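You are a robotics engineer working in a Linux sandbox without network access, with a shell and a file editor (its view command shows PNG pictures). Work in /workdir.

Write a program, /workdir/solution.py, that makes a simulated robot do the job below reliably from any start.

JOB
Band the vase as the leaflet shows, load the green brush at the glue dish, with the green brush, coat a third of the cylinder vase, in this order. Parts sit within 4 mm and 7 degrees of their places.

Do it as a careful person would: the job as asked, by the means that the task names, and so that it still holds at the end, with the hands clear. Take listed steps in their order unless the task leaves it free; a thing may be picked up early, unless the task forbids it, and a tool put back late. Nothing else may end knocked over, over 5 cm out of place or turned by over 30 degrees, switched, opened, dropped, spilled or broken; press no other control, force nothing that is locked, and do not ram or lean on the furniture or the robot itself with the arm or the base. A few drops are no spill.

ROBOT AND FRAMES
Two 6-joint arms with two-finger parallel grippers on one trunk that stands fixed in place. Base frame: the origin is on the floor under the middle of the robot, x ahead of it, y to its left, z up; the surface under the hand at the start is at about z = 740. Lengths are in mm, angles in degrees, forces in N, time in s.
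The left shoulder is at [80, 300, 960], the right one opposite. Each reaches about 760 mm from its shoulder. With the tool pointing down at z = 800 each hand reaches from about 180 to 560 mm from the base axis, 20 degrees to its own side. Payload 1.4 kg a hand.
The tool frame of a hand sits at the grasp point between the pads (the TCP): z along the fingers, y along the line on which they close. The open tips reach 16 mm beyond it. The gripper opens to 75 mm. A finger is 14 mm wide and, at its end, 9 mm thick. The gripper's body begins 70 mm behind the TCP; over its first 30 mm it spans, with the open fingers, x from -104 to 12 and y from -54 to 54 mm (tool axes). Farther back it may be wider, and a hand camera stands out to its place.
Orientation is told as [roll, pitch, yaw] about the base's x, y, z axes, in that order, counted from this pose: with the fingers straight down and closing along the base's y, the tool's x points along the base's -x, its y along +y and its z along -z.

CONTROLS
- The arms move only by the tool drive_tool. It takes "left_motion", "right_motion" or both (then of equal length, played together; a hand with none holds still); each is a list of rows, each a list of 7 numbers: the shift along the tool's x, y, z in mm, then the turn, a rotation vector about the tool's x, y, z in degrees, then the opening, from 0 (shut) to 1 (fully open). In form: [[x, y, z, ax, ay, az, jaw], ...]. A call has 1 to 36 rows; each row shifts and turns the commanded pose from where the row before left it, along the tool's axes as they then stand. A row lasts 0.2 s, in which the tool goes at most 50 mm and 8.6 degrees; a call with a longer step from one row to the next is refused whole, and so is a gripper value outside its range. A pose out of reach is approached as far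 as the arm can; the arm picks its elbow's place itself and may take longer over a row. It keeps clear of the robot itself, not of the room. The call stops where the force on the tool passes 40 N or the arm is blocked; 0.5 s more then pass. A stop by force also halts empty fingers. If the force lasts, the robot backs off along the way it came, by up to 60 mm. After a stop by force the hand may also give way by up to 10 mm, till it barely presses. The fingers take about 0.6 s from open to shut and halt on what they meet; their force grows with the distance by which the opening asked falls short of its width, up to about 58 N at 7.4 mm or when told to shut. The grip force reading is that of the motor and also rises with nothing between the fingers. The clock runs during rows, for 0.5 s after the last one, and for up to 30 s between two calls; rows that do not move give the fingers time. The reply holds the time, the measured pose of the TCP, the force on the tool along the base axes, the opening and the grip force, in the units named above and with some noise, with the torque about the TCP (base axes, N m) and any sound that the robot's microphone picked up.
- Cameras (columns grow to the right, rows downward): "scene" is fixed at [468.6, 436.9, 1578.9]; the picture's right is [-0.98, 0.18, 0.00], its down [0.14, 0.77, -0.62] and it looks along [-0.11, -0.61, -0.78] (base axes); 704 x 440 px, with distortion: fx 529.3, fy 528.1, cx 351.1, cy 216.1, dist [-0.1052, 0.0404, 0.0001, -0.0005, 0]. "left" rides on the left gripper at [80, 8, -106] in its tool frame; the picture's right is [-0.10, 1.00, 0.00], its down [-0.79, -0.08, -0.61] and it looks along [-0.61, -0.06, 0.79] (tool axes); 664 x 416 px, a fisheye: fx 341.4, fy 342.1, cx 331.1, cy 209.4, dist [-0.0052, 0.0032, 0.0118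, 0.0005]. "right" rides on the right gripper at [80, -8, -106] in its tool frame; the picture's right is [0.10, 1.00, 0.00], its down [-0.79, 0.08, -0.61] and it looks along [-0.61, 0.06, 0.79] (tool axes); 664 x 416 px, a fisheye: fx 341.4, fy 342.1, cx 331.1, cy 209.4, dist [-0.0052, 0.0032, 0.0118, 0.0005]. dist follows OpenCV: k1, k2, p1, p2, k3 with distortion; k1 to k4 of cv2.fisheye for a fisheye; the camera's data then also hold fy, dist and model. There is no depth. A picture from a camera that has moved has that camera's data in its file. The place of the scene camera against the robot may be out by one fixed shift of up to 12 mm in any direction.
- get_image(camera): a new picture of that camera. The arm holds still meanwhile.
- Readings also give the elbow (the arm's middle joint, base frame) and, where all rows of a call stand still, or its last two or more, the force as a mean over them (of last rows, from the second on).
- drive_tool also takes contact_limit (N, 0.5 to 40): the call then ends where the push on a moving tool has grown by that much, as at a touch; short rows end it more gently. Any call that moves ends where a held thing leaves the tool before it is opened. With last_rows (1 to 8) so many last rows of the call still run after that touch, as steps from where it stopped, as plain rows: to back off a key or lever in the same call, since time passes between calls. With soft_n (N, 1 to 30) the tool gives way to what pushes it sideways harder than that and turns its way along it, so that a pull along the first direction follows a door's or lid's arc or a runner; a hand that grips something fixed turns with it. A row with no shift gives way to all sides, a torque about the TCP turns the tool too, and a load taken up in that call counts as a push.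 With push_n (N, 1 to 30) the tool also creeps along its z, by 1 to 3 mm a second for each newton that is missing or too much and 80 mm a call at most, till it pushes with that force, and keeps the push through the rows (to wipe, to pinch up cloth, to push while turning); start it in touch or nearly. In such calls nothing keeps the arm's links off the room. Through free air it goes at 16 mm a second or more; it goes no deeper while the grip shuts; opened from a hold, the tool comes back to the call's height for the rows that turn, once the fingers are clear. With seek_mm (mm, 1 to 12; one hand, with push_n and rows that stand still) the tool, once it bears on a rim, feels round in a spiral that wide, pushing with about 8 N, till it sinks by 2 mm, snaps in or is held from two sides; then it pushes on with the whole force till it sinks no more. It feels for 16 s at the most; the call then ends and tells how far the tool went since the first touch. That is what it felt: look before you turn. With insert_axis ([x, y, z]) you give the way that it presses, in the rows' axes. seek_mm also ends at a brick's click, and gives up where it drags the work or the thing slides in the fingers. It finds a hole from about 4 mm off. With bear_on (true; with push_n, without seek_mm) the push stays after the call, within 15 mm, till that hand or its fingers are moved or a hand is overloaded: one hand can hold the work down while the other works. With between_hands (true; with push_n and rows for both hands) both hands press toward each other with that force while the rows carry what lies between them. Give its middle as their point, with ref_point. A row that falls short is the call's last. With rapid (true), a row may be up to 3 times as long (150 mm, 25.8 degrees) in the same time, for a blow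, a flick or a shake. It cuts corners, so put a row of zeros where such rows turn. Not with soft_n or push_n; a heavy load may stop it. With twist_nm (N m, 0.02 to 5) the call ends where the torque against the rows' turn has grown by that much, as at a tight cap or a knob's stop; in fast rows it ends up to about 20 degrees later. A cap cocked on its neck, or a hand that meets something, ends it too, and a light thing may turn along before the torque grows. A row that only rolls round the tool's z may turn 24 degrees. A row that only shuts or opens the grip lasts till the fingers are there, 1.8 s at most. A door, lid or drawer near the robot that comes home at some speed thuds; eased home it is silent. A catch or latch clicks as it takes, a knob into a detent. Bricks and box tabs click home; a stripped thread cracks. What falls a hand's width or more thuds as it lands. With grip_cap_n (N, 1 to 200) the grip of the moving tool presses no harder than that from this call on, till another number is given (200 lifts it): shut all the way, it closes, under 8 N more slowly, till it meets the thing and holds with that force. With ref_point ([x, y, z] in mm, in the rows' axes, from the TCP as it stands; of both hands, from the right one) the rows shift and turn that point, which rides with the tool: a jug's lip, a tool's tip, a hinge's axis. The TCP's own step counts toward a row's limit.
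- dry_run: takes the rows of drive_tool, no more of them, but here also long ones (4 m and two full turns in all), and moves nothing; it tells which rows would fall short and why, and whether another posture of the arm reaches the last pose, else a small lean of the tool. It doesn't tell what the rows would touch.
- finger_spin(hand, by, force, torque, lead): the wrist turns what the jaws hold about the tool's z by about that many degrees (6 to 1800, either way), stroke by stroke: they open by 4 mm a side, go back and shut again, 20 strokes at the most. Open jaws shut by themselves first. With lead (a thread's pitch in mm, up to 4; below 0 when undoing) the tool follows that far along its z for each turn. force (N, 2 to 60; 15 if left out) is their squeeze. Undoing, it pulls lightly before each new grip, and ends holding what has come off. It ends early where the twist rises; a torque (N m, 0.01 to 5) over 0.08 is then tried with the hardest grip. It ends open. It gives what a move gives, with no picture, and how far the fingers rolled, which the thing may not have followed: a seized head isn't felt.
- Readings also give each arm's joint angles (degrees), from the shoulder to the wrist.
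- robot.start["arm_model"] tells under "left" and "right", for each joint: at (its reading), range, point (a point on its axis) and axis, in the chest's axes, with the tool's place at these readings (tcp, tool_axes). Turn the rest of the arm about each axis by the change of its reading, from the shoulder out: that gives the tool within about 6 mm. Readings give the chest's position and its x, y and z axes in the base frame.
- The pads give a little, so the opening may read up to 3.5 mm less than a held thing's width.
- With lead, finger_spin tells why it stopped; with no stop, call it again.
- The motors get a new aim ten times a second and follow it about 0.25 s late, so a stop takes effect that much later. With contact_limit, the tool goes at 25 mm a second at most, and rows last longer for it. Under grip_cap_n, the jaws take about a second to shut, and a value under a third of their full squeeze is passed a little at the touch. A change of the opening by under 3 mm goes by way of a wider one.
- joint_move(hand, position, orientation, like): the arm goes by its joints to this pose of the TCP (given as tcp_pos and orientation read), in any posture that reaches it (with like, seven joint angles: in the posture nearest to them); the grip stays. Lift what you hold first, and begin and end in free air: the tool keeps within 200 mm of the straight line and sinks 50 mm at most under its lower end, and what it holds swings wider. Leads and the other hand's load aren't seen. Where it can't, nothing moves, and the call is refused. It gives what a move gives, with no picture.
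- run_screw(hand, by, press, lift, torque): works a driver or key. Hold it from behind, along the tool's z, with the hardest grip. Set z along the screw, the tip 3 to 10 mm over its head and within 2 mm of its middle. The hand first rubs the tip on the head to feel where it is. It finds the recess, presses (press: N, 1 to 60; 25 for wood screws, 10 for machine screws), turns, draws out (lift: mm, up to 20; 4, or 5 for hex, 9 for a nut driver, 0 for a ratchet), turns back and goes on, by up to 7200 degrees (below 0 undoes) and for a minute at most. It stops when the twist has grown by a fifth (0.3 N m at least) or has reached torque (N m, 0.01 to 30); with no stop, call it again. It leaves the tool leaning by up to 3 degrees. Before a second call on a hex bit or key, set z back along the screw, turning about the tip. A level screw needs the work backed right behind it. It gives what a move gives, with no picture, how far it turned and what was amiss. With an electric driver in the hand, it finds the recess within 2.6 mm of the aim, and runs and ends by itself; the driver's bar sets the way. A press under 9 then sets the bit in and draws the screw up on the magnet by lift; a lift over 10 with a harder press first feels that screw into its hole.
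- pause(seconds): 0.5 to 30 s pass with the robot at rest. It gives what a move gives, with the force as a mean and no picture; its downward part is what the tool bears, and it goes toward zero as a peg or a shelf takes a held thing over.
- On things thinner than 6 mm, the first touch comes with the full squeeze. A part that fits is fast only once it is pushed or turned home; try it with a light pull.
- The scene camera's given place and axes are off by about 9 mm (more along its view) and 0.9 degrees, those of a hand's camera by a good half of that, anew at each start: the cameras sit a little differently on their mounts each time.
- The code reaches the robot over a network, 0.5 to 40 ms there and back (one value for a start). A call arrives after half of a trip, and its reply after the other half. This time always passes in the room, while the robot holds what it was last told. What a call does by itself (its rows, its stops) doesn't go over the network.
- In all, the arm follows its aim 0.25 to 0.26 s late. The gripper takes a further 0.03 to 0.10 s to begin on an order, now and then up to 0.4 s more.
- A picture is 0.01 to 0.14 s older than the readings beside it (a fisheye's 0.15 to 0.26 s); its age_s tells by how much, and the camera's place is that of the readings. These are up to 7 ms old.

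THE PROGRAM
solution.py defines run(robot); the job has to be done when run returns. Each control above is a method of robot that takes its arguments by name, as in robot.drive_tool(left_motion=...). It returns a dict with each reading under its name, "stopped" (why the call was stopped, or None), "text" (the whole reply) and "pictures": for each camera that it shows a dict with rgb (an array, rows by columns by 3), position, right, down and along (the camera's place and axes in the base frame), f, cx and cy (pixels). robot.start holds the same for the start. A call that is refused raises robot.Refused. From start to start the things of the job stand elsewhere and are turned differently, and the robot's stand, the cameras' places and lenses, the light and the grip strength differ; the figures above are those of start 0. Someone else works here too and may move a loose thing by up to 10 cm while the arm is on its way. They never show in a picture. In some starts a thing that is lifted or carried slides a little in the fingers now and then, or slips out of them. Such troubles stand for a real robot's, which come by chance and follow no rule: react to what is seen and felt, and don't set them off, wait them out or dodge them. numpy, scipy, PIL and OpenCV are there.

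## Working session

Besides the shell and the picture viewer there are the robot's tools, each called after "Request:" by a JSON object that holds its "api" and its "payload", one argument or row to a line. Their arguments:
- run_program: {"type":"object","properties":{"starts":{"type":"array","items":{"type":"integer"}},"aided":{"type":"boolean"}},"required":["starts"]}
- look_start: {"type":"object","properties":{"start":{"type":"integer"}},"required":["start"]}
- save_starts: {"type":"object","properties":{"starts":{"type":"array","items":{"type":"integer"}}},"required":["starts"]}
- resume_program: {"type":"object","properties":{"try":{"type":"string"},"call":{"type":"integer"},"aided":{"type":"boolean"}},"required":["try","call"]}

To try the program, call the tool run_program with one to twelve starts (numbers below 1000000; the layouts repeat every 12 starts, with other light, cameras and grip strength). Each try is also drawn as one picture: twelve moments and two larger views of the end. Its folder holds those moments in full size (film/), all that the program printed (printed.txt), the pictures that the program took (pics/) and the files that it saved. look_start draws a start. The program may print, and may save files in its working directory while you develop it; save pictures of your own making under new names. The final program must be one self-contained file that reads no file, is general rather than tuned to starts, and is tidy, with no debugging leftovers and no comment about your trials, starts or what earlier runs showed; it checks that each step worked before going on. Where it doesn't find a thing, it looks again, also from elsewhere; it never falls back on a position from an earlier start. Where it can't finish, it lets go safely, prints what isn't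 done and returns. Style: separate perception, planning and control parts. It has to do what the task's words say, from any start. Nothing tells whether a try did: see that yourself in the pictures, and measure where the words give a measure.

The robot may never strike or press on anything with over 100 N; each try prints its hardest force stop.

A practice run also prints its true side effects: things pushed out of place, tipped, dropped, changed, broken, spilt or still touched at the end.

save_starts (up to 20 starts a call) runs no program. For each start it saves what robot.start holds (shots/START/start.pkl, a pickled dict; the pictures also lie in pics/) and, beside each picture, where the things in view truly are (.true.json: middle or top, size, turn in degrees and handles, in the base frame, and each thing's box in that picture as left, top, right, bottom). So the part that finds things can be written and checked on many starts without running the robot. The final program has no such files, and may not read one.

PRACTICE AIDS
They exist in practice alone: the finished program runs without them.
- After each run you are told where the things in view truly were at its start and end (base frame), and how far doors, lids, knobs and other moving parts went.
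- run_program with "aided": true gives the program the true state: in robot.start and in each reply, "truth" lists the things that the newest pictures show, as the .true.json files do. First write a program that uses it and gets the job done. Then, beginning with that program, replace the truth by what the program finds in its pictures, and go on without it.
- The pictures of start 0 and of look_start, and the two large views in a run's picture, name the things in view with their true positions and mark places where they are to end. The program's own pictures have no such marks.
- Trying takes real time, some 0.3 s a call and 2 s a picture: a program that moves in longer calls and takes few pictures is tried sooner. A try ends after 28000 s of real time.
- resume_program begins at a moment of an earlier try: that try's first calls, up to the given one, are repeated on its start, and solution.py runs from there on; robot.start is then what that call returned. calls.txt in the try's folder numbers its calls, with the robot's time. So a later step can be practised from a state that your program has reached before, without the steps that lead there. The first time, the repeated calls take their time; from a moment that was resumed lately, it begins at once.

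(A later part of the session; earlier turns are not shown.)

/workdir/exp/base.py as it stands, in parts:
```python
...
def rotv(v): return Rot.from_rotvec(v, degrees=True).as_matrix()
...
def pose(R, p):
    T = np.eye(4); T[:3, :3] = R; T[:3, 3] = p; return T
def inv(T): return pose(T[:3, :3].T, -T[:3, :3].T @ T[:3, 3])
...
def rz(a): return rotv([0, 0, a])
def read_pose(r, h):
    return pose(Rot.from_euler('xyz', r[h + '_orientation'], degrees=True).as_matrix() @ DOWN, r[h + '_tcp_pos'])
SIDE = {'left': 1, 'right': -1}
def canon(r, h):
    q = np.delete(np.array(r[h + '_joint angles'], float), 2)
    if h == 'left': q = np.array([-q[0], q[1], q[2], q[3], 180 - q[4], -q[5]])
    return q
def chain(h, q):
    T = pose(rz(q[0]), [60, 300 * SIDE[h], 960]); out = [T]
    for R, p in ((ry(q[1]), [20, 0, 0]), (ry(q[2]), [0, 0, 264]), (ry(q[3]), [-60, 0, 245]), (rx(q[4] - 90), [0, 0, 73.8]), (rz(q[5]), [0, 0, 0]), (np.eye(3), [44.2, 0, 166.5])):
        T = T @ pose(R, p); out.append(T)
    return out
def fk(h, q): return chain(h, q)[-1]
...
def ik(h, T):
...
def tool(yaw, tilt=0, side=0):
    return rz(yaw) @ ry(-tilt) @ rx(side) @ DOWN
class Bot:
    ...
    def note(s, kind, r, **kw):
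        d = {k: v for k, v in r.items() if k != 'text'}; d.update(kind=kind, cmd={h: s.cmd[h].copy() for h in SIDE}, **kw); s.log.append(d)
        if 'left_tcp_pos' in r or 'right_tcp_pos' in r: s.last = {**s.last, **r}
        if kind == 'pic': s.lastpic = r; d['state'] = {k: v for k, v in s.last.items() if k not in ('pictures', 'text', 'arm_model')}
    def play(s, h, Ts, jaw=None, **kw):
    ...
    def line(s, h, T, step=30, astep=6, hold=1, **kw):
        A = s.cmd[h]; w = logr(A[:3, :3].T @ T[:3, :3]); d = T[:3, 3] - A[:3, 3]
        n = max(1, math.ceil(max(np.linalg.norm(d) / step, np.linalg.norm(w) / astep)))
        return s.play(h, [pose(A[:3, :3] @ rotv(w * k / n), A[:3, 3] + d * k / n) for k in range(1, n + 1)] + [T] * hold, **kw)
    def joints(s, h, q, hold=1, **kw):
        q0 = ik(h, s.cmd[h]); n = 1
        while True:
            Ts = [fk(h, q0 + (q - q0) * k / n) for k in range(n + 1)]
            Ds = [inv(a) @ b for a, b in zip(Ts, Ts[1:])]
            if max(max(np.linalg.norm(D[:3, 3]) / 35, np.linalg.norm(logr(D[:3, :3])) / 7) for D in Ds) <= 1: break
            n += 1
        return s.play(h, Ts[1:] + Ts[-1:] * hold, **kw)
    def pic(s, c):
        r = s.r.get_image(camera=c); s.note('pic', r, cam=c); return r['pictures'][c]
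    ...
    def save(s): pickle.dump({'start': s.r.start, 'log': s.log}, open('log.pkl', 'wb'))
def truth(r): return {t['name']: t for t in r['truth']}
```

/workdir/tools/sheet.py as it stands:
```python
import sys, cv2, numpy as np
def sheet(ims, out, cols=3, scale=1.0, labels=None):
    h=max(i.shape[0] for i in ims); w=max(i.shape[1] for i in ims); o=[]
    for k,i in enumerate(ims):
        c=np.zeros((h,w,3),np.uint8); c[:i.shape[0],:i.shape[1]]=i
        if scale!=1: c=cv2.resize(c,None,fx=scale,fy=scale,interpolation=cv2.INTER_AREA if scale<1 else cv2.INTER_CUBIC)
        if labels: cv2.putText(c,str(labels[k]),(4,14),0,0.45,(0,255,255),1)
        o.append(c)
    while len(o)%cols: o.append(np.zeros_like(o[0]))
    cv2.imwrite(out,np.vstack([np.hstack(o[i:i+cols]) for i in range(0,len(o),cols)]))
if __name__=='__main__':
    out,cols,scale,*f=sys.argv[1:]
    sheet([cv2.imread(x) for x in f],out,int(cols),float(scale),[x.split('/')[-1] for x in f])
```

View /workdir/viz/a.png

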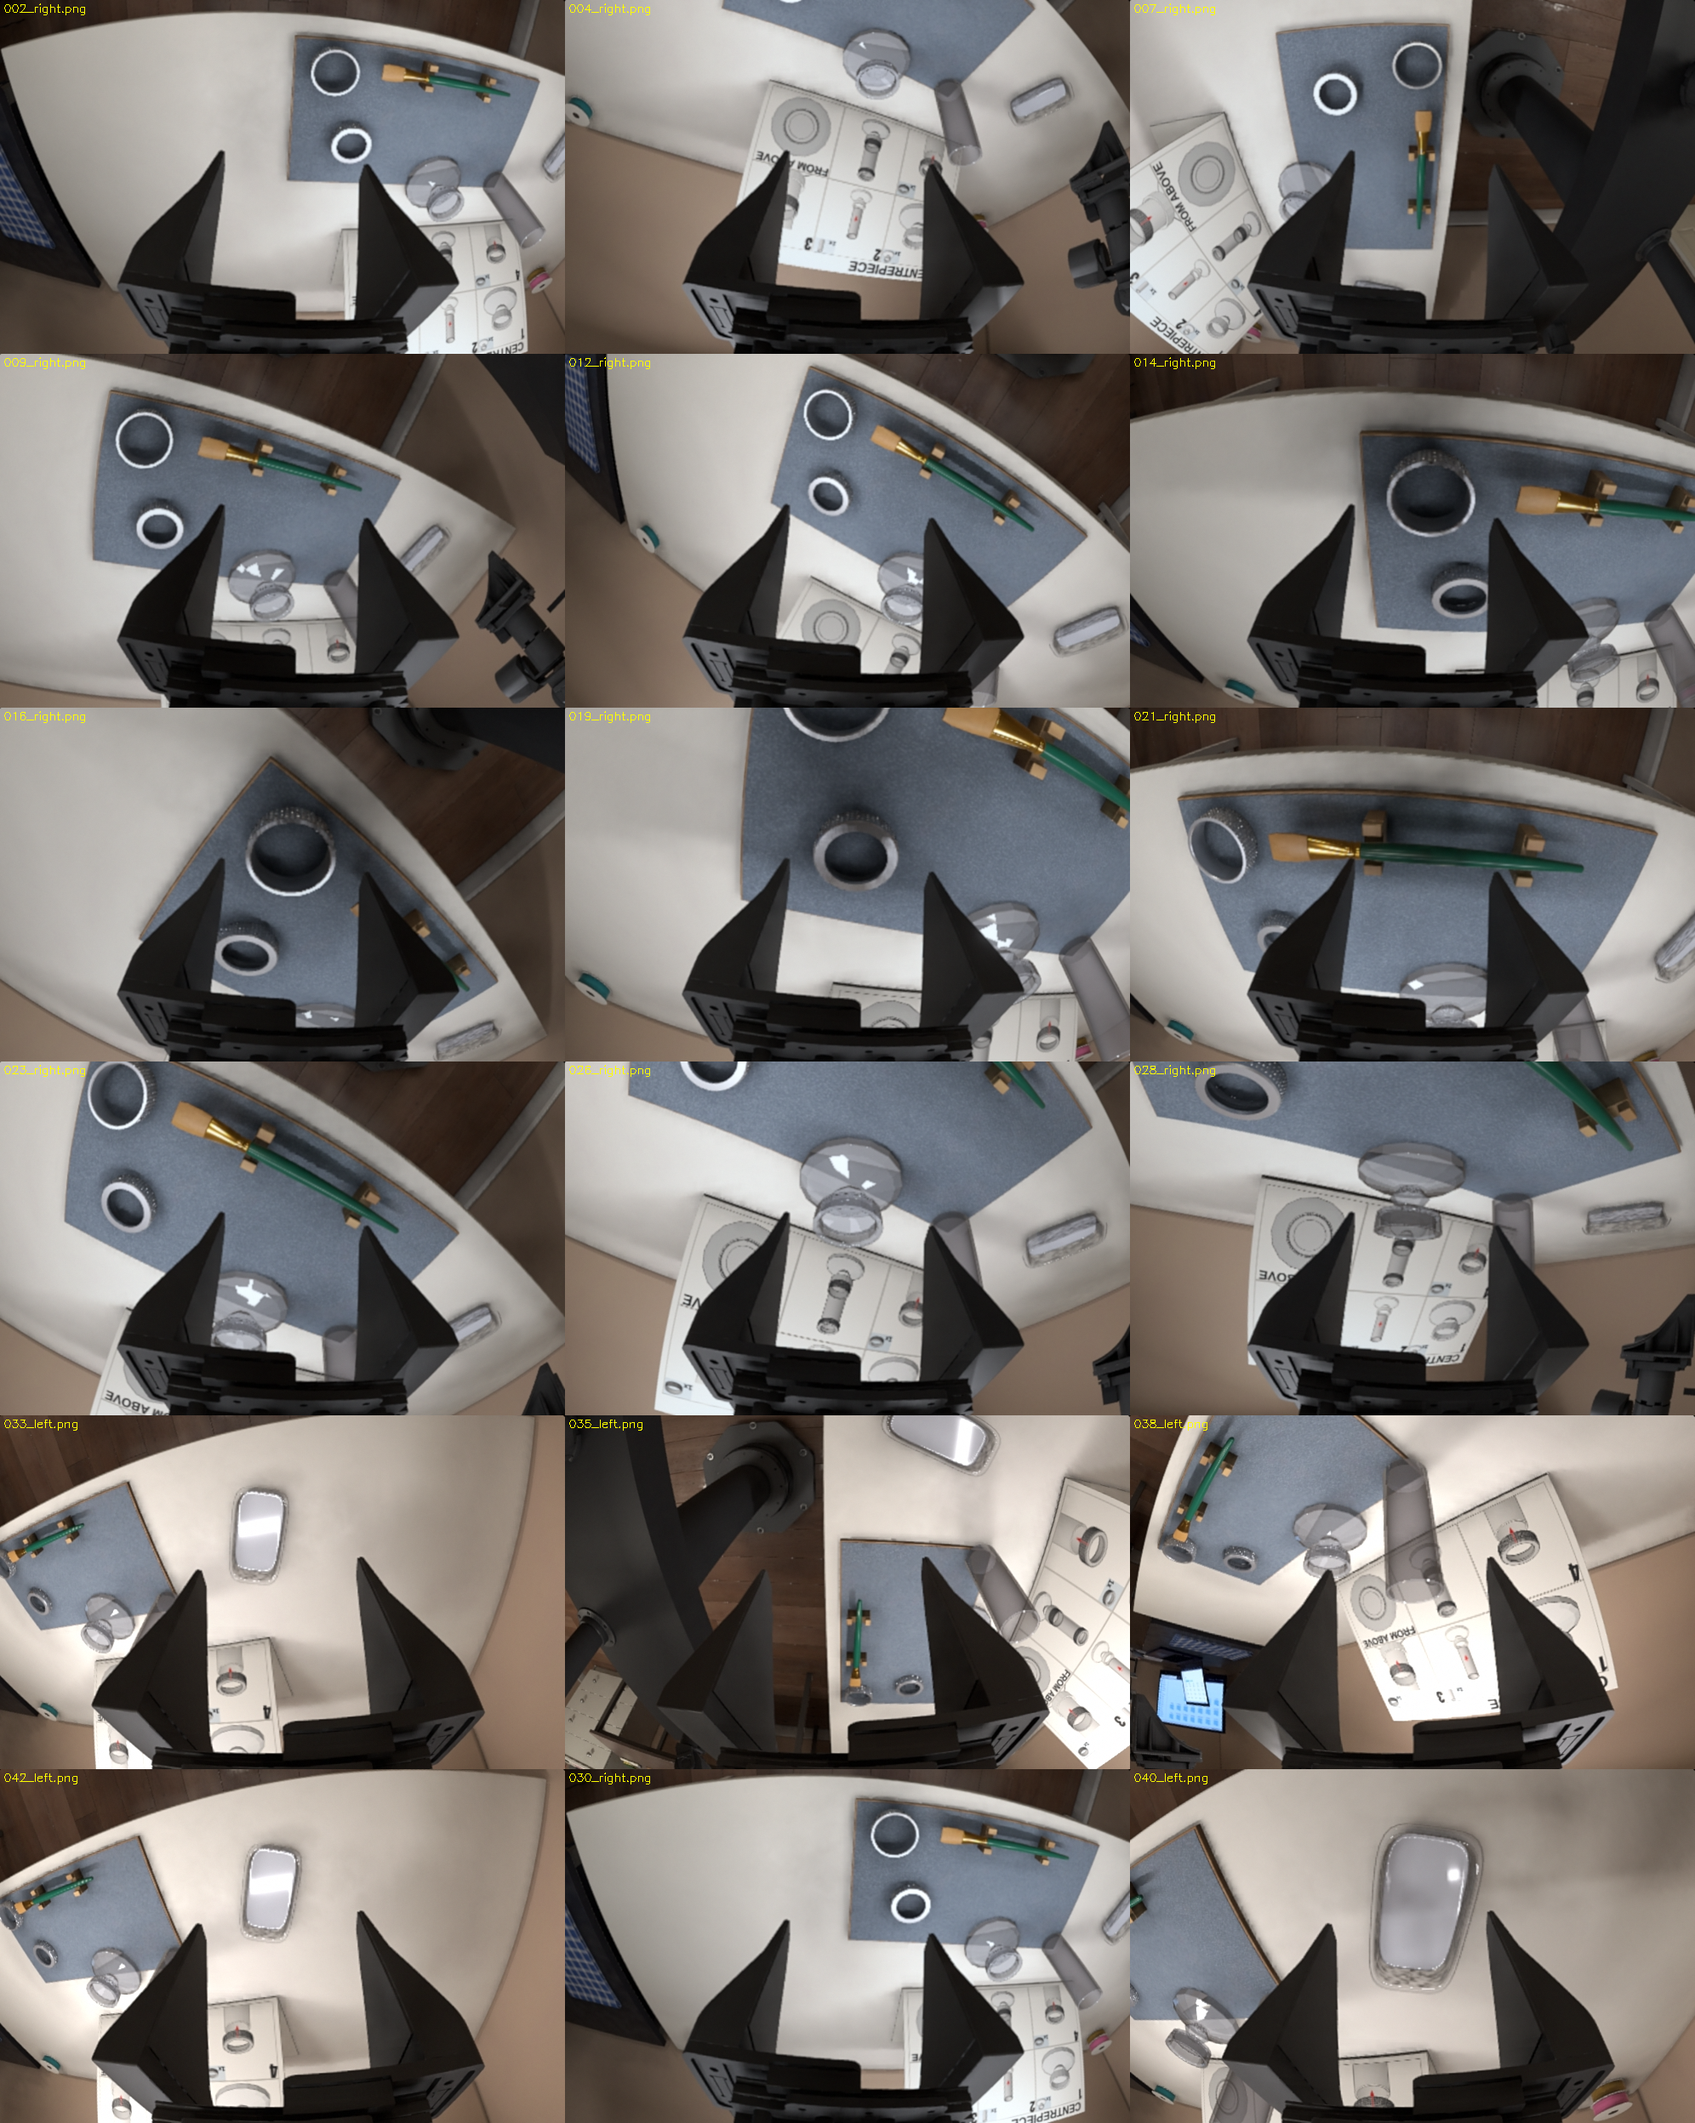

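```bash
cd /workdir; cat > tools/crop.py <<'EOF'
import sys, cv2, numpy as np
sys.path.insert(0,'/workdir/tools')
from sheet import sheet
# crop.py out cols scale gamma file:x,y,w,h ...
out,cols,scale,gam,*f=sys.argv[1:]
ims=[]
for a in f:
    n,b=a.split(':'); x,y,w,h=map(int,b.split(','))
    i=cv2.imread(n)[y:y+h,x:x+w]; ims.append((255*(i/255.)**float(gam)).astype(np.uint8))
sheet(ims,out,int(cols),float(scale))
EOF
P=runs/006_start2/pics; python3 tools/crop.py viz/a.png 3 3.3 0.7 $P/016_right.png:260,50,170,180 $P/019_right.png:260,80,170,180 $P/026_right.png:250,60,170,180 $P/028_right.png:250,60,170,180 $P/038_left.png:240,45,170,180 $P/021_right.png:150,90,170,180; ls $P | tr '\n' ' ' | sed 's/[0-9]*_[a-z]*.json//g'
```

```text
 000_left.png  000_right.png  000_scene.png  002_right.png  004_right.png  007_right.png  009_right.png  012_right.png  014_right.png  016_right.png  019_right.png  021_right.png  023_right.png  026_right.png  028_right.png  030_right.png  033_left.png  035_left.png  038_left.png  040_left.png  042_left.png 
```

View /workdir/viz/a.png

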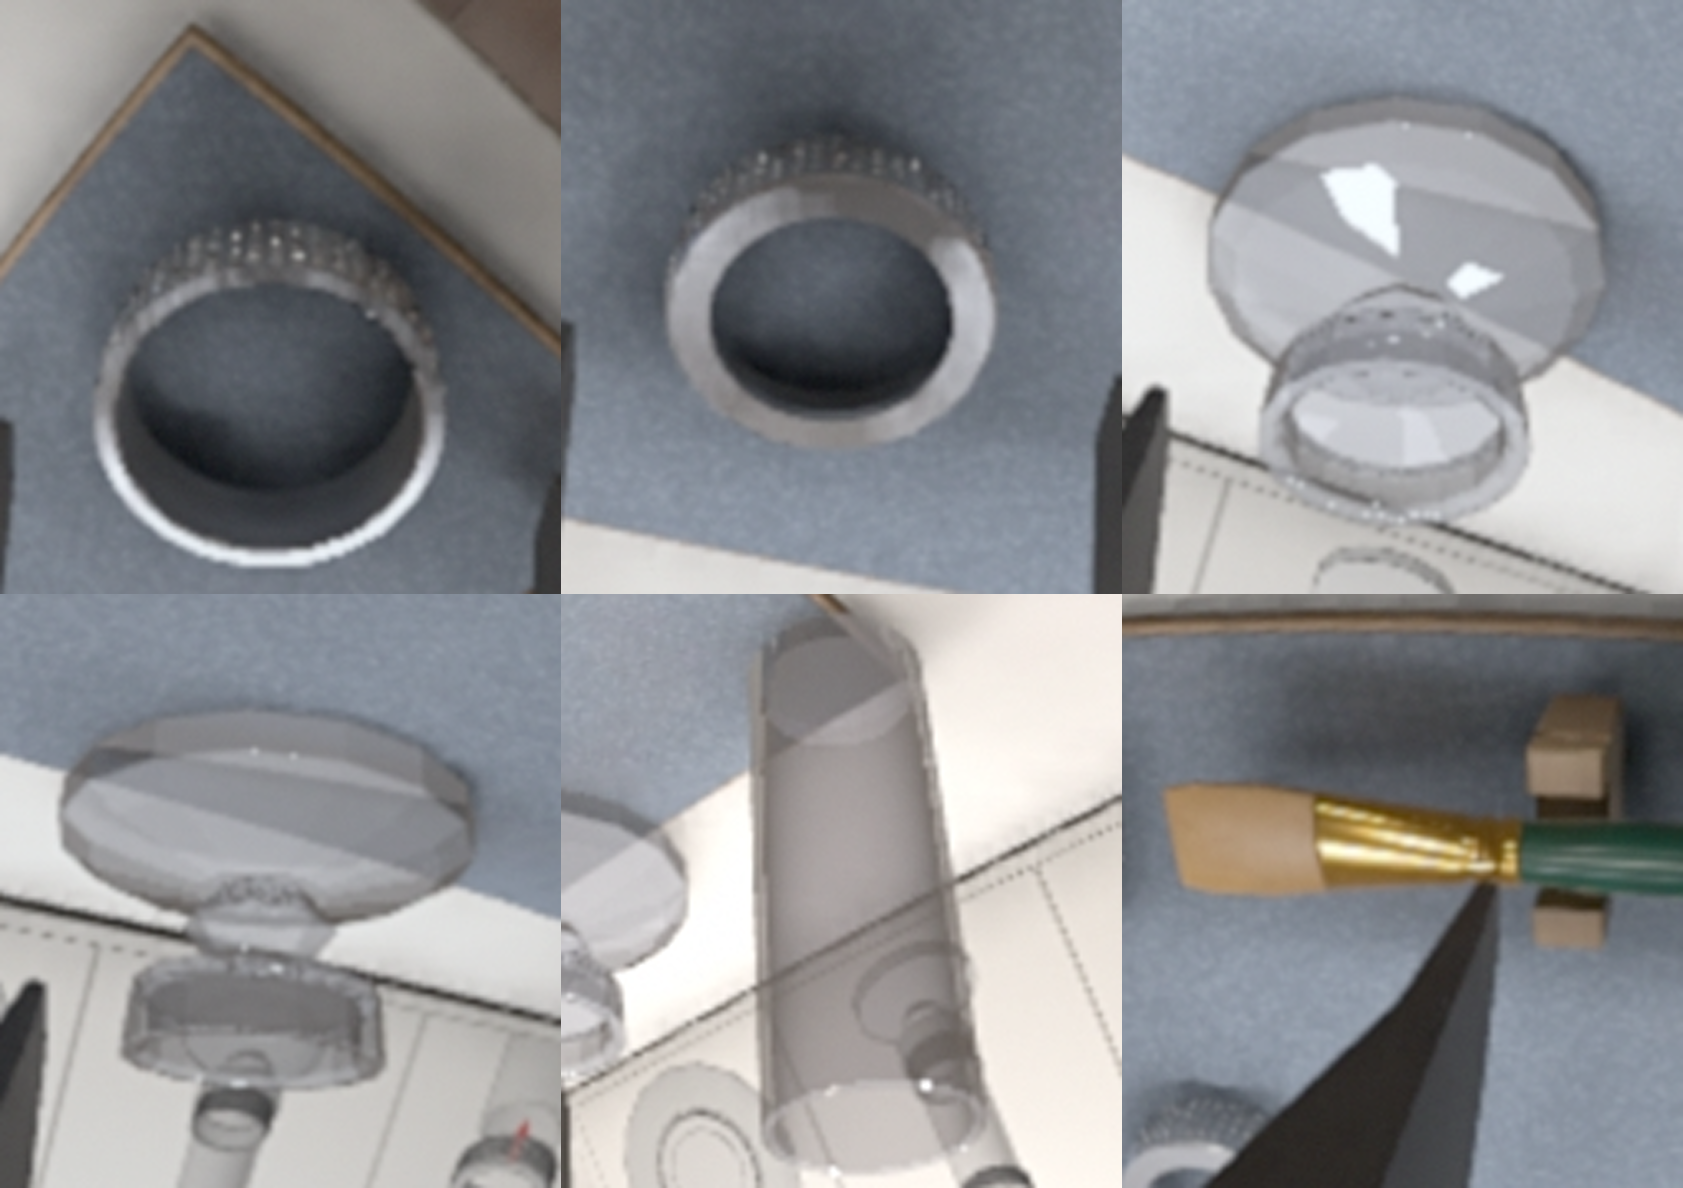

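```bash
cd /workdir; cat > exp/vis.py <<'EOF'
from base import *
from scipy.optimize import least_squares
class Cam:
    def __init__(s, p):
        s.rgb = p['rgb']; s.f = np.array([p['f'], p['fy']]); s.c = np.array([p['cx'], p['cy']]); s.k = np.array(p['dist']); s.fish = p['model'] == 'fisheye'
        U, _, V = np.linalg.svd(np.column_stack([p['right'], p['down'], p['along']])); s.T0 = pose(U @ V, p['position']); s.T = s.T0.copy()
        s.h, s.w = s.rgb.shape[:2]
    def proj(s, P, T=None):
        T = s.T if T is None else T
        X = (np.asarray(P, float) - T[:3, 3]) @ T[:3, :3]
        if s.fish:
            r = np.hypot(X[..., 0], X[..., 1]) + 1e-9; t = np.arctan2(r, X[..., 2]); t2 = t * t; k = s.k
            return X[..., :2] * (t * (1 + t2 * (k[0] + t2 * (k[1] + t2 * (k[2] + t2 * k[3])))) / r)[..., None] * s.f + s.c
        x = X[..., 0] / X[..., 2]; y = X[..., 1] / X[..., 2]; r2 = x * x + y * y; k = s.k; d = 1 + r2 * (k[0] + r2 * (k[1] + r2 * k[4]))
        return np.stack([x * d + 2 * k[2] * x * y + k[3] * (r2 + 2 * x * x), y * d + k[2] * (r2 + 2 * y * y) + 2 * k[3] * x * y], -1) * s.f + s.c
    def rays(s, uv, T=None):
        T = s.T if T is None else T
        m = (np.asarray(uv, float) - s.c) / s.f; td = np.linalg.norm(m, axis=-1) + 1e-9; t = td.copy(); k = s.k
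        for _ in range(10):
            t2 = t * t; t = td / (1 + t2 * (k[0] + t2 * (k[1] + t2 * (k[2] + t2 * k[3]))))
        return np.concatenate([m * (np.sin(t) / td)[..., None], np.cos(t)[..., None]], -1) @ T[:3, :3].T
    def onplane(s, uv, z):
        d = s.rays(uv); return s.T[:3, 3] + d * ((z - s.T[2, 3]) / d[..., 2])[..., None]
def samp(img, uv):
    uv = np.asarray(uv, np.float32); sh = uv.shape[:-1]; m = uv.reshape(-1, sh[-1], 2)
    return cv2.remap(img, m, None, cv2.INTER_LINEAR, borderMode=cv2.BORDER_REPLICATE).reshape(sh + img.shape[2:])
def nudge(T, x): return pose(rotv(x[3:6]) @ T[:3, :3], T[:3, 3] + x[:3])
def board_pts(c, yaw, n=60):
    C = np.array([[200, 110], [-200, 110], [-200, -110], [200, -110.]]); P = []; N = []
    for a, b in zip(C, np.roll(C, -1, 0)):
        t = np.linspace(0.02, 0.98, n)[:, None]; P.append(a + (b - a) * t); d = (b - a) / np.linalg.norm(b - a); N.append(np.tile([d[1], -d[0]], (n, 1)))
    P = np.c_[np.vstack(P), np.zeros(4 * n)]; N = np.c_[np.vstack(N), np.zeros(4 * n)]
    return P @ rz(yaw).T + [c[0], c[1], 748], N @ rz(yaw).T
def fit_board(cam, c, yaw):
    f = cv2.GaussianBlur(cam.rgb.astype(np.float32), (0, 0), 0.7)
    P, N = board_pts(c, yaw); Tn = np.cross(N, [0, 0, 1]); x = np.zeros(6); side = np.repeat(range(4), 60)
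    for L in (40, 25, 12, 6, 4, 3):
        T = nudge(cam.T0, x); u = cam.proj(P, T); t = cam.proj(P + Tn, T) - u; n = np.c_[t[:, 1], -t[:, 0]]; n /= np.linalg.norm(n, axis=1)[:, None]
        n *= np.sign(((cam.proj(P + N, T) - u) * n).sum(1))[:, None]
        s = np.arange(-L - 3, L + 3.1, 0.5); pr = samp(f, u[:, None] + s[None, :, None] * n[:, None])
        bl = np.log((pr[..., 2] + 8) / (pr[..., 0] + 8)); red = pr[..., 0] - 0.75 * pr[..., 2]
        g = (red[:, 4:] - red[:, :-4]) * (pr[:, :-4].min(-1) > 35) * (np.roll(bl, 3, 1)[:, :-4] > 0.05); sc = s[2:-2]
        i = np.clip(g.argmax(1), 1, g.shape[1] - 2); k = np.arange(len(i)); a, b_, c_ = g[k, i - 1], g[k, i], g[k, i + 1]
        off = sc[i] + 0.25 * np.clip((a - c_) / np.minimum(a - 2 * b_ + c_, -1e-6), -2, 2); e = u + off[:, None] * n
        ok = (b_ > 8) & (e > 3).all(1) & (e < [cam.w - 4, cam.h - 4]).all(1) & (np.abs(off) < L)
        if ok.sum() < 20: return None
        fun = lambda x: np.r_[((cam.proj(P[ok], nudge(cam.T0, x)) - e[ok]) * n[ok]).sum(1), x[:3] / 15 * L / 10, x[3:] / 4 * L / 10]
        r = least_squares(fun, x, loss='cauchy', f_scale=max(0.3, L / 10)); x = r.x
    inl = np.abs(r.fun[:-6]) < 0.7; J = r.jac[:-6][inl]
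    sd = np.sqrt(np.diag(np.linalg.inv(J.T @ J + 1e-6 * np.eye(6)))) * 0.5
    cam.T = nudge(cam.T0, x)
    return x, np.bincount(side[ok][inl], minlength=4), r.fun[:-6][inl].std(), sd
EOF
cat > exp/a1.py <<'EOF'
import sys; sys.path.insert(0,'/workdir/exp')
from vis import *
np.set_printoptions(precision=1,suppress=True,linewidth=200)
D=pickle.load(open(sys.argv[1]+'/log.pkl','rb')); B=truth(D['start'])['vase project board']
for k,e in enumerate(D['log']):
    if e['kind']!='pic': continue
    h=e['cam']; cam=Cam(e['pictures'][h]); r=fit_board(cam,B['centre'],B['yaw']); q=canon(e['state'],h)
    M=inv(read_pose(e['state'],h))@cam.T0
    if r: print(k,h,q,'dpos',r[0][:3],'drot',r[0][3:],r[1],'%.2f'%r[2],'sd',r[3], 'mount',M[:3,3])
EOF
python3 exp/a1.py runs/006_start2
```

```text
1 right [-0.3 25.9 70.1 84.9 89.5 -0.5] dpos [-10.2  -0.1  11.1] drot [-1.9 -1.  -2.8] [28 50 60 59] 0.22 sd [1.1 0.9 1.4 0.1 0.2 0.1] mount [  79.5   -8.3 -107. ]
3 right [22.3 36.9 37.2 84.6 89.1 -1.7] dpos [ 10.7 -38.3   3.6] drot [ 2.4  2.9 -1.3] [40 51  2  2] 0.14 sd [ 8.  10.4  2.6  1.1  0.8  0.6] mount [  79.2   -8.2 -106.6]
5 right [ 15.2  23.9  72.2  85.1  89.6 -74.5] dpos [-3.4 -7.4 18. ] drot [-2.2 -0.4 -3.5] [31 48 60 60] 0.22 sd [1.7 0.6 0.8 0.1 0.2 0.1] mount [  79.7   -8.4 -106.8]
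7 right [16.  29.7 76.9 75.7 70.7 -4.7] dpos [-12.9 -10.2  10.3] drot [-2.9  0.5 -1.5] [27 33 60 60] 0.22 sd [1.  1.4 1.3 0.2 0.2 0.1] mount [  79.1   -8.1 -106.7]
9 right [ 32.3  31.   73.4  79.4 108.8  13.2] dpos [-14.    2.2   7.6] drot [-1.8 -1.7 -2.8] [26 46 60 57] 0.23 sd [0.7 1.7 0.7 0.2 0.1 0.1] mount [  79.5   -8.2 -106.7]
11 right [ 7.9 33.6 98.8 46.9 90.9  8.4] dpos [-13.3  -2.7   7. ] drot [-2.3  0.3 -2.8] [30 19 41 60] 0.17 sd [0.3 0.6 1.2 0.1 0.2 0.1] mount [  79.1   -8.2 -106.5]
13 right [ 11.8  33.6 100.5  45.8  90.3 -27. ] dpos [-8.8 -6.2 14.5] drot [-2.4  0.2 -3.7] [ 7 30 58 60] 0.12 sd [0.5 0.5 1.4 0.2 0.2 0. ] mount [  79.6   -8.4 -106.4]
15 right [11.6 53.8 63.  61.6 90.3  1.1] dpos [-7.6 -2.9  8.1] drot [-1.9 -0.8 -1.9] [21 20 14 44] 0.19 sd [1.  0.8 1.1 0.1 0.3 0.1] mount [  79.4   -7.8 -106.7]
17 right [29.3 45.7 79.6 56.2 89.9 28.7] dpos [-10.6  -4.9   5.4] drot [-2.   0.2 -1.8] [ 0 48 60 51] 0.13 sd [0.2 2.  0.2 0.3 0.1 0.1] mount [  79.3   -8.2 -106.9]
19 right [31.8 43.6 70.5 67.6 90.   3.2] dpos [-11.6  -4.2   5.2] drot [-1.9 -1.3 -3.5] [32 22 48 52] 0.22 sd [0.3 0.8 0.3 0.1 0.1 0.1] mount [  79.5   -8.5 -106.3]
21 right [26.1 44.4 64.4 51.9 89.2 -3.4] dpos [ -7.4 -14.6   7.6] drot [-0.6  1.4 -2.3] [39 51 11  9] 0.17 sd [1.3 2.  0.3 0.2 0.2 0.2] mount [  79.4   -8.1 -106.8]
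23 right [ 25.5  24.  115.2  -2.3  87.2  -3.2] dpos [-15.6  -8.6  -1.9] drot [-0.6  2.1 -2.6] [40 54 20 19] 0.21 sd [0.6 1.  0.4 0.1 0.1 0.1] mount [  79.1   -8.2 -106.2]
25 right [ 0.1 23.8 70.6 84.5 89.4  0. ] dpos [-12.6   0.9  11.4] drot [-1.7 -1.1 -2.6] [30 50 60 59] 0.21 sd [1.1 1.  1.5 0.2 0.2 0. ] mount [  79.3   -7.8 -107.1]
27 left [ 0.2 25.7 70.  85.  89.4  0.4] dpos [ 1.5 17.   7.9] drot [-0.2  0.  -4.2] [31 50 50 40] 0.15 sd [1.2 0.4 2.1 0.1 0.2 0.1] mount [  80.1    8.  -107.9]
29 left [-23.4  20.3  76.9  83.7  89.7  55.6] dpos [8.4 3.4 0.2] drot [ 0.   1.6 -3.5] [ 4 51 55 42] 0.20 sd [1.9 0.4 1.7 0.1 0.3 0.1] mount [  79.9    7.  -107.7]
31 left [-19.3  20.5  90.4  38.8  93.7   6.1] dpos [ 4.8 12.1  4.3] drot [ 2.9  0.6 -4.8] [32 19 47 41] 0.23 sd [1.3 0.3 1.5 0.1 0.2 0.1] mount [  79.3    7.4 -107.9]
33 left [-5.3 41.4 81.6 56.4 90.6 -4.5] dpos [ 2.9 16.7 -1.1] drot [-0.9  1.1 -4.6] [31 48 16  0] 0.11 sd [1.6 1.2 1.1 0.2 0.2 0.2] mount [  80.5    7.4 -107.7]
35 left [-0.4 26.2 70.1 85.  90.5 -0.6] dpos [-0.4 14.3  7. ] drot [-0.5  0.3 -4.2] [34 50 54 41] 0.18 sd [1.2 0.4 2.  0.1 0.2 0.1] mount [  80.1    7.8 -107.3]
```

```bash
cd /workdir; cat >> exp/base.py <<'EOF'
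HAND = np.array([[0,40,10,12],[0,-40,10,12],[-20,45,-30,30],[-20,-45,-30,30],[-46,0,-85,75],[80,0,-106,25],[30,0,-130,25],[-44,0,-150,45],[-84,0,-166,45],[-44,0,-240,50]],float)
def crude_clear(h, q, tr):
    F = chain(h, q); S = HAND[:, :3] @ F[-1][:3, :3].T + F[-1][:3, 3]; r = HAND[:, 3]
    d = [(S[:, 2] - r - 775).min()]
    L = tr['vase leaflet']; X = (S - L['centre']) @ rz(L['yaw'])
    d.append((np.max([np.abs(X[:, 0]) - 210, X[:, 2] - 133, (-X[:, 1] * 265 + X[:, 2] * 193) / 328], 0) - r).min())
    for n, rad in (('cylinder vase', 30), ('glass pedestal', 52)):
        c = tr[n]['centre']; d.append((np.maximum(np.hypot(S[:, 0] - c[0], S[:, 1] - c[1]) - rad, S[:, 2] - tr[n]['foot_top_z'][1]) - r).min())
    d.append((np.minimum(S[:, 1] * SIDE[h] + 170, S[:, 0] - 130) - r).min())
    return min(d)
EOF
cat > exp/e2.py <<'EOF'
def run(robot):
    b = Bot(robot); tr = truth(robot.start); rng = np.random.default_rng(1); B = np.array(tr['vase project board']['centre'])
    for h in ('right', 'left'):
        home = ik(h, b.cmd[h]); n = 0
        b.line(h, pose(b.cmd[h][:3, :3], b.cmd[h][:3, 3] + [-20, 0, 90])); home = ik(h, b.cmd[h])
        prev = None
        while n < 45:
            q = rng.uniform([-10, -15, 30, -30, 50, -110], [60, 70, 140, 86, 130, 110]); q[0] *= -SIDE[h]
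            if n % 3 == 2: q = prev[-2]
            T = fk(h, q); C = T[:3, 3] + T[:3, :3] @ [80, 0, -106]; v = (B - C) @ T[:3, :3]; d = np.linalg.norm(v); v /= d
            if n % 3 != 2:
                if v @ [-0.35, 0, 0.94] < 0.93 or d > 420 or d < 200 or C[2] < 900: continue
            q0 = ik(h, b.cmd[h])
            if min(crude_clear(h, q0 + (q - q0) * t, tr) for t in np.linspace(0.2, 1, 15)) < 15:
                if n % 3 == 2: n += 1
                continue
            prev = (prev or []) + [q]
            b.joints(h, q, hold=2); b.pic(h); n += 1
        b.joints(h, home)
        if h == 'right':
            A = pose(tool(30), (370, -120, 930)); b.line(h, A, hold=2)
            for ax in range(3):
                for s in [1] * 3 + [2] * 6 + [-2] * 12 + [0.5] * 4:
                    T = b.cmd[h].copy(); T[ax, 3] += s; b.play(h, [T]); b.log[-1]['tag'] = 'step'
                b.line(h, A)
            for k in range(4):
                r = robot.pause(seconds=1); b.note('pause', r)
            b.joints(h, home)
    b.line('right', pose(tool(0), (330, -130, 950)))
    b.line('left', pose(tool(-90, 50), (330, 130, 1000))); b.pic('left')
    b.line('right', pose(tool(90), (330, -130, 950))); b.pic('left')
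    b.line('right', pose(tool(-45), (330, -130, 950))); b.pic('left')
    for j in (1, 0.7, 0.4, 0.15, 0):
        b.play('right', [b.cmd['right']] * 4, jaw=j); b.pic('right')
    b.pic('left'); b.pic('scene')
    b.save()
EOF
cat exp/base.py exp/e2.py > solution.py; python3 - <<'EOF'
import sys; sys.path.insert(0,'/workdir/exp')
from base import *
for h,T in (('right',pose(tool(0), (330, -130, 950))),('left',pose(tool(-90, 50), (330, 130, 1000))),('right',pose(tool(90), (330, -130, 950))),('right',pose(tool(-45), (330, -130, 950))),('right',pose(tool(30), (370, -120, 930)))): print(ik(h,T))
EOF
```

```text
[28.41589899 18.95360551 89.21511095 71.83128354 90.         28.41589899]
[-14.7062814   -3.07807124 109.58791976  56.65731171 137.81229917
  67.78888276]
[ 38.42613998  16.16133631  92.89206306  70.94660064  90.
 -51.57386002]
[24.72895102 13.32276269 96.49028674 70.18695057 90.         69.72895102]
[30.12586601 29.78287567 78.25892366 71.95820067 90.          0.12586601]
```

Request:
{"api": "run_program", "payload": {
  "starts": [7],
  "aided": true
}}

```text
start 7: the program ran to its end; ended at 440 s after 287 calls; force stops 0; side effects: none; picture: runs/007_start7/film.png
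truly, at the start (base frame, mm): glass pedestal middle [437.0, -150.0, 780.0], turned -127.0 degrees; cylinder vase middle [508.0, 60.0, 820.0], turned 118.0 degrees; wide rhinestone band middle [311.0, -85.0, 758.0], turned -135.0 degrees; lipped rhinestone band middle [346.0, -225.0, 753.0], turned -23.0 degrees; green brush middle [330.0, 69.0, 746.0], turned -138.0 degrees; glue dish middle [626.0, 211.0, 753.0], turned 42.0 degrees; vase leaflet middle [628.0, -203.0, 873.0], turned -135.0 degrees; vase project board middle [445.0, -14.0, 756.0], turned -135.0 degrees; teal ribbon spool middle [354.0, -714.0, 754.0], turned -135.0 degrees
truly, at the end (base frame, mm): glass pedestal middle [437.0, -150.0, 780.0], turned -127.0 degrees; cylinder vase middle [508.0, 60.0, 820.0], turned 118.0 degrees; wide rhinestone band middle [311.0, -85.0, 758.0], turned -135.0 degrees; lipped rhinestone band middle [346.0, -225.0, 753.0], turned -23.0 degrees; green brush middle [330.0, 69.0, 746.0], turned -138.0 degrees; glue dish middle [626.0, 211.0, 753.0], turned 42.0 degrees; vase project board middle [445.0, -14.0, 756.0], turned -135.0 degrees; vase leaflet middle [628.0, -203.0, 873.0], turned -135.0 degrees
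```

```bash
cd /workdir; cat runs/007_start7/printed.txt | head; python3 - <<'EOF'
import sys; sys.path.insert(0,'/workdir/exp')
from vis import *
np.set_printoptions(precision=1,suppress=True,linewidth=200)
D=pickle.load(open('runs/007_start7/log.pkl','rb'))
first=True
for e in D['log']:
    if e.get('tag')=='step' or e['kind']=='pause':
        C=e['cmd']['right']; M=read_pose(e,'right'); qc=ik('right',C)
        print(e['kind'][0],C[:3,3]-[370,-120,930],M[:3,3]-[370,-120,930],canon(e,'right')-qc) if (e['kind']=='pause' or first) else None
        first=not first
E=[]
for e in D['log']:
    if e['kind']=='move' and 'tag' not in e:
        h=e['hand']; qc=ik(h,e['cmd'][h])
        if qc is not None: E.append((h,canon(e,h)-qc))
for h in SIDE:
    A=np.array([x for hh,x in E if hh==h]); np.set_printoptions(precision=2); print(h,np.percentile(A,[5,25,50,75,95],axis=0))
EOF
ls runs/007_start7/pics/*.png | tail -11
```

```text
m [1. 0. 0.] [-0.2 -4.4  2.8] [-0.5 -1.7  1.8 -0.9  0.3  0.4]
m [3. 0. 0.] [ 1.8 -3.3  3.8] [-0.3 -1.6  1.4 -0.7  0.3  0.6]
m [7. 0. 0.] [ 4.6 -1.9  3.5] [-0.  -1.7  1.6 -0.7  0.3  0.8]
m [11.  0.  0.] [ 8.6 -0.7  3. ] [ 0.1 -1.5  1.5 -0.8  0.3  0.8]
m [15.  0.  0.] [12.   0.   3.1] [ 0.2 -1.6  1.6 -0.8  0.3  0.8]
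m [11.  0.  0.] [12.1  0.8  3.4] [ 0.  -0.6  0.1 -0.3  0.3  0.5]
m [7. 0. 0.] [9.2 0.3 1.1] [-0.   0.1 -0.5  0.2  0.3  0.3]
m [3. 0. 0.] [ 4.5 -1.7 -2.8] [-0.2  1.  -0.7  0.5  0.2  0.1]
m [-1.  0.  0.] [ 0.7 -2.8 -6.7] [-0.4  1.6 -0.7  0.4  0.2 -0.2]
m [-5.  0.  0.] [-3.5 -2.9 -6.8] [-0.4  1.4 -0.4  0.3  0.2 -0.5]
m [-9.  0.  0.] [-7.5 -3.7 -6.1] [-0.5  1.2 -0.   0.1  0.2 -0.7]
m [-8.  0.  0.] [-7.7 -3.7 -6.1] [-0.4  1.   0.3  0.1  0.2 -0.6]
m [-7.  0.  0.] [-7.7 -3.6 -6. ] [-0.3  0.8  0.6 -0.   0.2 -0.5]
m [0. 2. 0.] [-1.5 -0.4 -0.6] [-0.1 -0.9  1.4 -0.8  0.2 -0.3]
m [0. 5. 0.] [0.3 1.1 2.3] [-0.4 -1.2  1.3 -0.8  0.2 -0.6]
m [0. 9. 0.] [0.  4.5 2.4] [-0.4 -1.5  1.5 -0.8  0.2 -0.8]
m [ 0. 13.  0.] [0.7 9.5 3.6] [-0.4 -1.3  1.1 -0.6  0.2 -0.8]
m [ 0. 13.  0.] [ 0.2 11.   3.9] [-0.2 -1.2  0.8 -0.4  0.2 -0.5]
m [0. 9. 0.] [ 0.9 10.4  3.8] [ 0.2 -0.7  0.  -0.2  0.2 -0. ]
m [0. 5. 0.] [-0.1  8.1  2.1] [ 0.5 -0.2 -0.2  0.   0.2  0.4]
m [0. 1. 0.] [-0.4  4.3  0.3] [ 0.6  0.3 -0.5  0.2  0.2  0.6]
m [ 0. -3.  0.] [-0.8 -0.6 -2.9] [ 0.4  0.8 -0.4  0.2  0.2  0.5]
m [ 0. -7.  0.] [-0.2 -3.9 -4. ] [ 0.4  1.1 -0.7  0.4  0.2  0.6]
m [ 0.  -8.5  0. ] [-1.6 -6.8 -6.6] [ 0.4  1.3 -0.2  0.3  0.2  0.5]
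m [ 0.  -7.5  0. ] [-1.9 -6.8 -6.5] [0.3 1.2 0.  0.2 0.2 0.4]
m [0. 0. 1.] [-0.4 -3.5 -4.1] [-0.3  0.3  0.8 -0.4  0.2 -0.4]
m [0. 0. 3.] [-1.  -3.4 -3.6] [-0.2  0.3  1.1 -0.7  0.2 -0.4]
m [0. 0. 7.] [-1.5 -2.7 -0.2] [-0.1  0.3  1.3 -0.8  0.2 -0.4]
m [ 0.  0. 11.] [-1.9 -2.7  3.1] [-0.1  0.4  1.4 -0.8  0.2 -0.4]
m [ 0.  0. 15.] [-2.2 -2.9  7. ] [-0.1  0.4  1.5 -0.7  0.2 -0.4]
m [ 0.  0. 11.] [-1.7 -2.4  7.2] [-0.1  0.4  0.5  0.1  0.2 -0.4]
m [0. 0. 7.] [ 0.2 -1.4  6.7] [-0.   0.3 -0.3  0.5  0.2 -0.4]
m [0. 0. 3.] [ 2.  -0.1  5. ] [-0.   0.3 -0.9  0.6  0.2 -0.3]
m [ 0.  0. -1.] [ 1.1 -0.6 -0.1] [-0.   0.2 -0.5  0.5  0.2 -0.3]
m [ 0.  0. -5.] [ 2.2 -0.2 -2.9] [-0.   0.1 -0.7  0.3  0.2 -0.3]
m [ 0.  0. -9.] [ 2.1 -0.7 -6.7] [-0.1  0.  -0.6  0.4  0.2 -0.4]
m [ 0.  0. -8.] [ 2.  -0.6 -6.8] [-0.1  0.  -0.4  0.2  0.2 -0.3]
m [ 0.  0. -7.] [ 1.8 -0.4 -6.7] [-0.   0.1 -0.2 -0.   0.2 -0.3]
p [0. 0. 0.] [-1.4 -2.2 -5.7] [-0.   0.2  1.1 -0.7  0.2 -0.3]
p [0. 0. 0.] [-1.3 -2.1 -5.6] [-0.   0.2  1.  -0.7  0.2 -0.3]
p [0. 0. 0.] [-1.2 -2.1 -5.4] [-0.   0.2  1.  -0.7  0.2 -0.3]
p [0. 0. 0.] [-1.1 -2.2 -5.1] [-0.   0.2  1.  -0.7  0.2 -0.3]
left [[-0.56 -1.42 -0.84 -1.15 -1.01 -0.85]
 [-0.34 -1.09 -0.48 -0.68 -0.65 -0.55]
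 [-0.02 -0.27  0.14 -0.2  -0.14 -0.03]
 [ 0.28  0.96  1.13  0.64  0.7   0.57]
 [ 0.6   1.27  1.61  1.05  0.93  0.81]]
right [[-0.53 -1.51 -1.02 -1.21 -0.95 -0.91]
 [-0.24 -1.09 -0.57 -0.63 -0.68 -0.6 ]
 [ 0.04  0.51 -0.04  0.05 -0.05 -0.29]
 [ 0.38  1.08  1.09  0.55  0.68  0.8 ]
 [ 0.62  1.29  1.57  1.18  0.93  1.03]]
runs/007_start7/pics/304_left.png
runs/007_start7/pics/308_left.png
runs/007_start7/pics/311_left.png
runs/007_start7/pics/313_left.png
runs/007_start7/pics/315_right.png
runs/007_start7/pics/317_right.png
runs/007_start7/pics/319_right.png
runs/007_start7/pics/321_right.png
runs/007_start7/pics/323_right.png
runs/007_start7/pics/324_left.png
runs/007_start7/pics/325_scene.png
```

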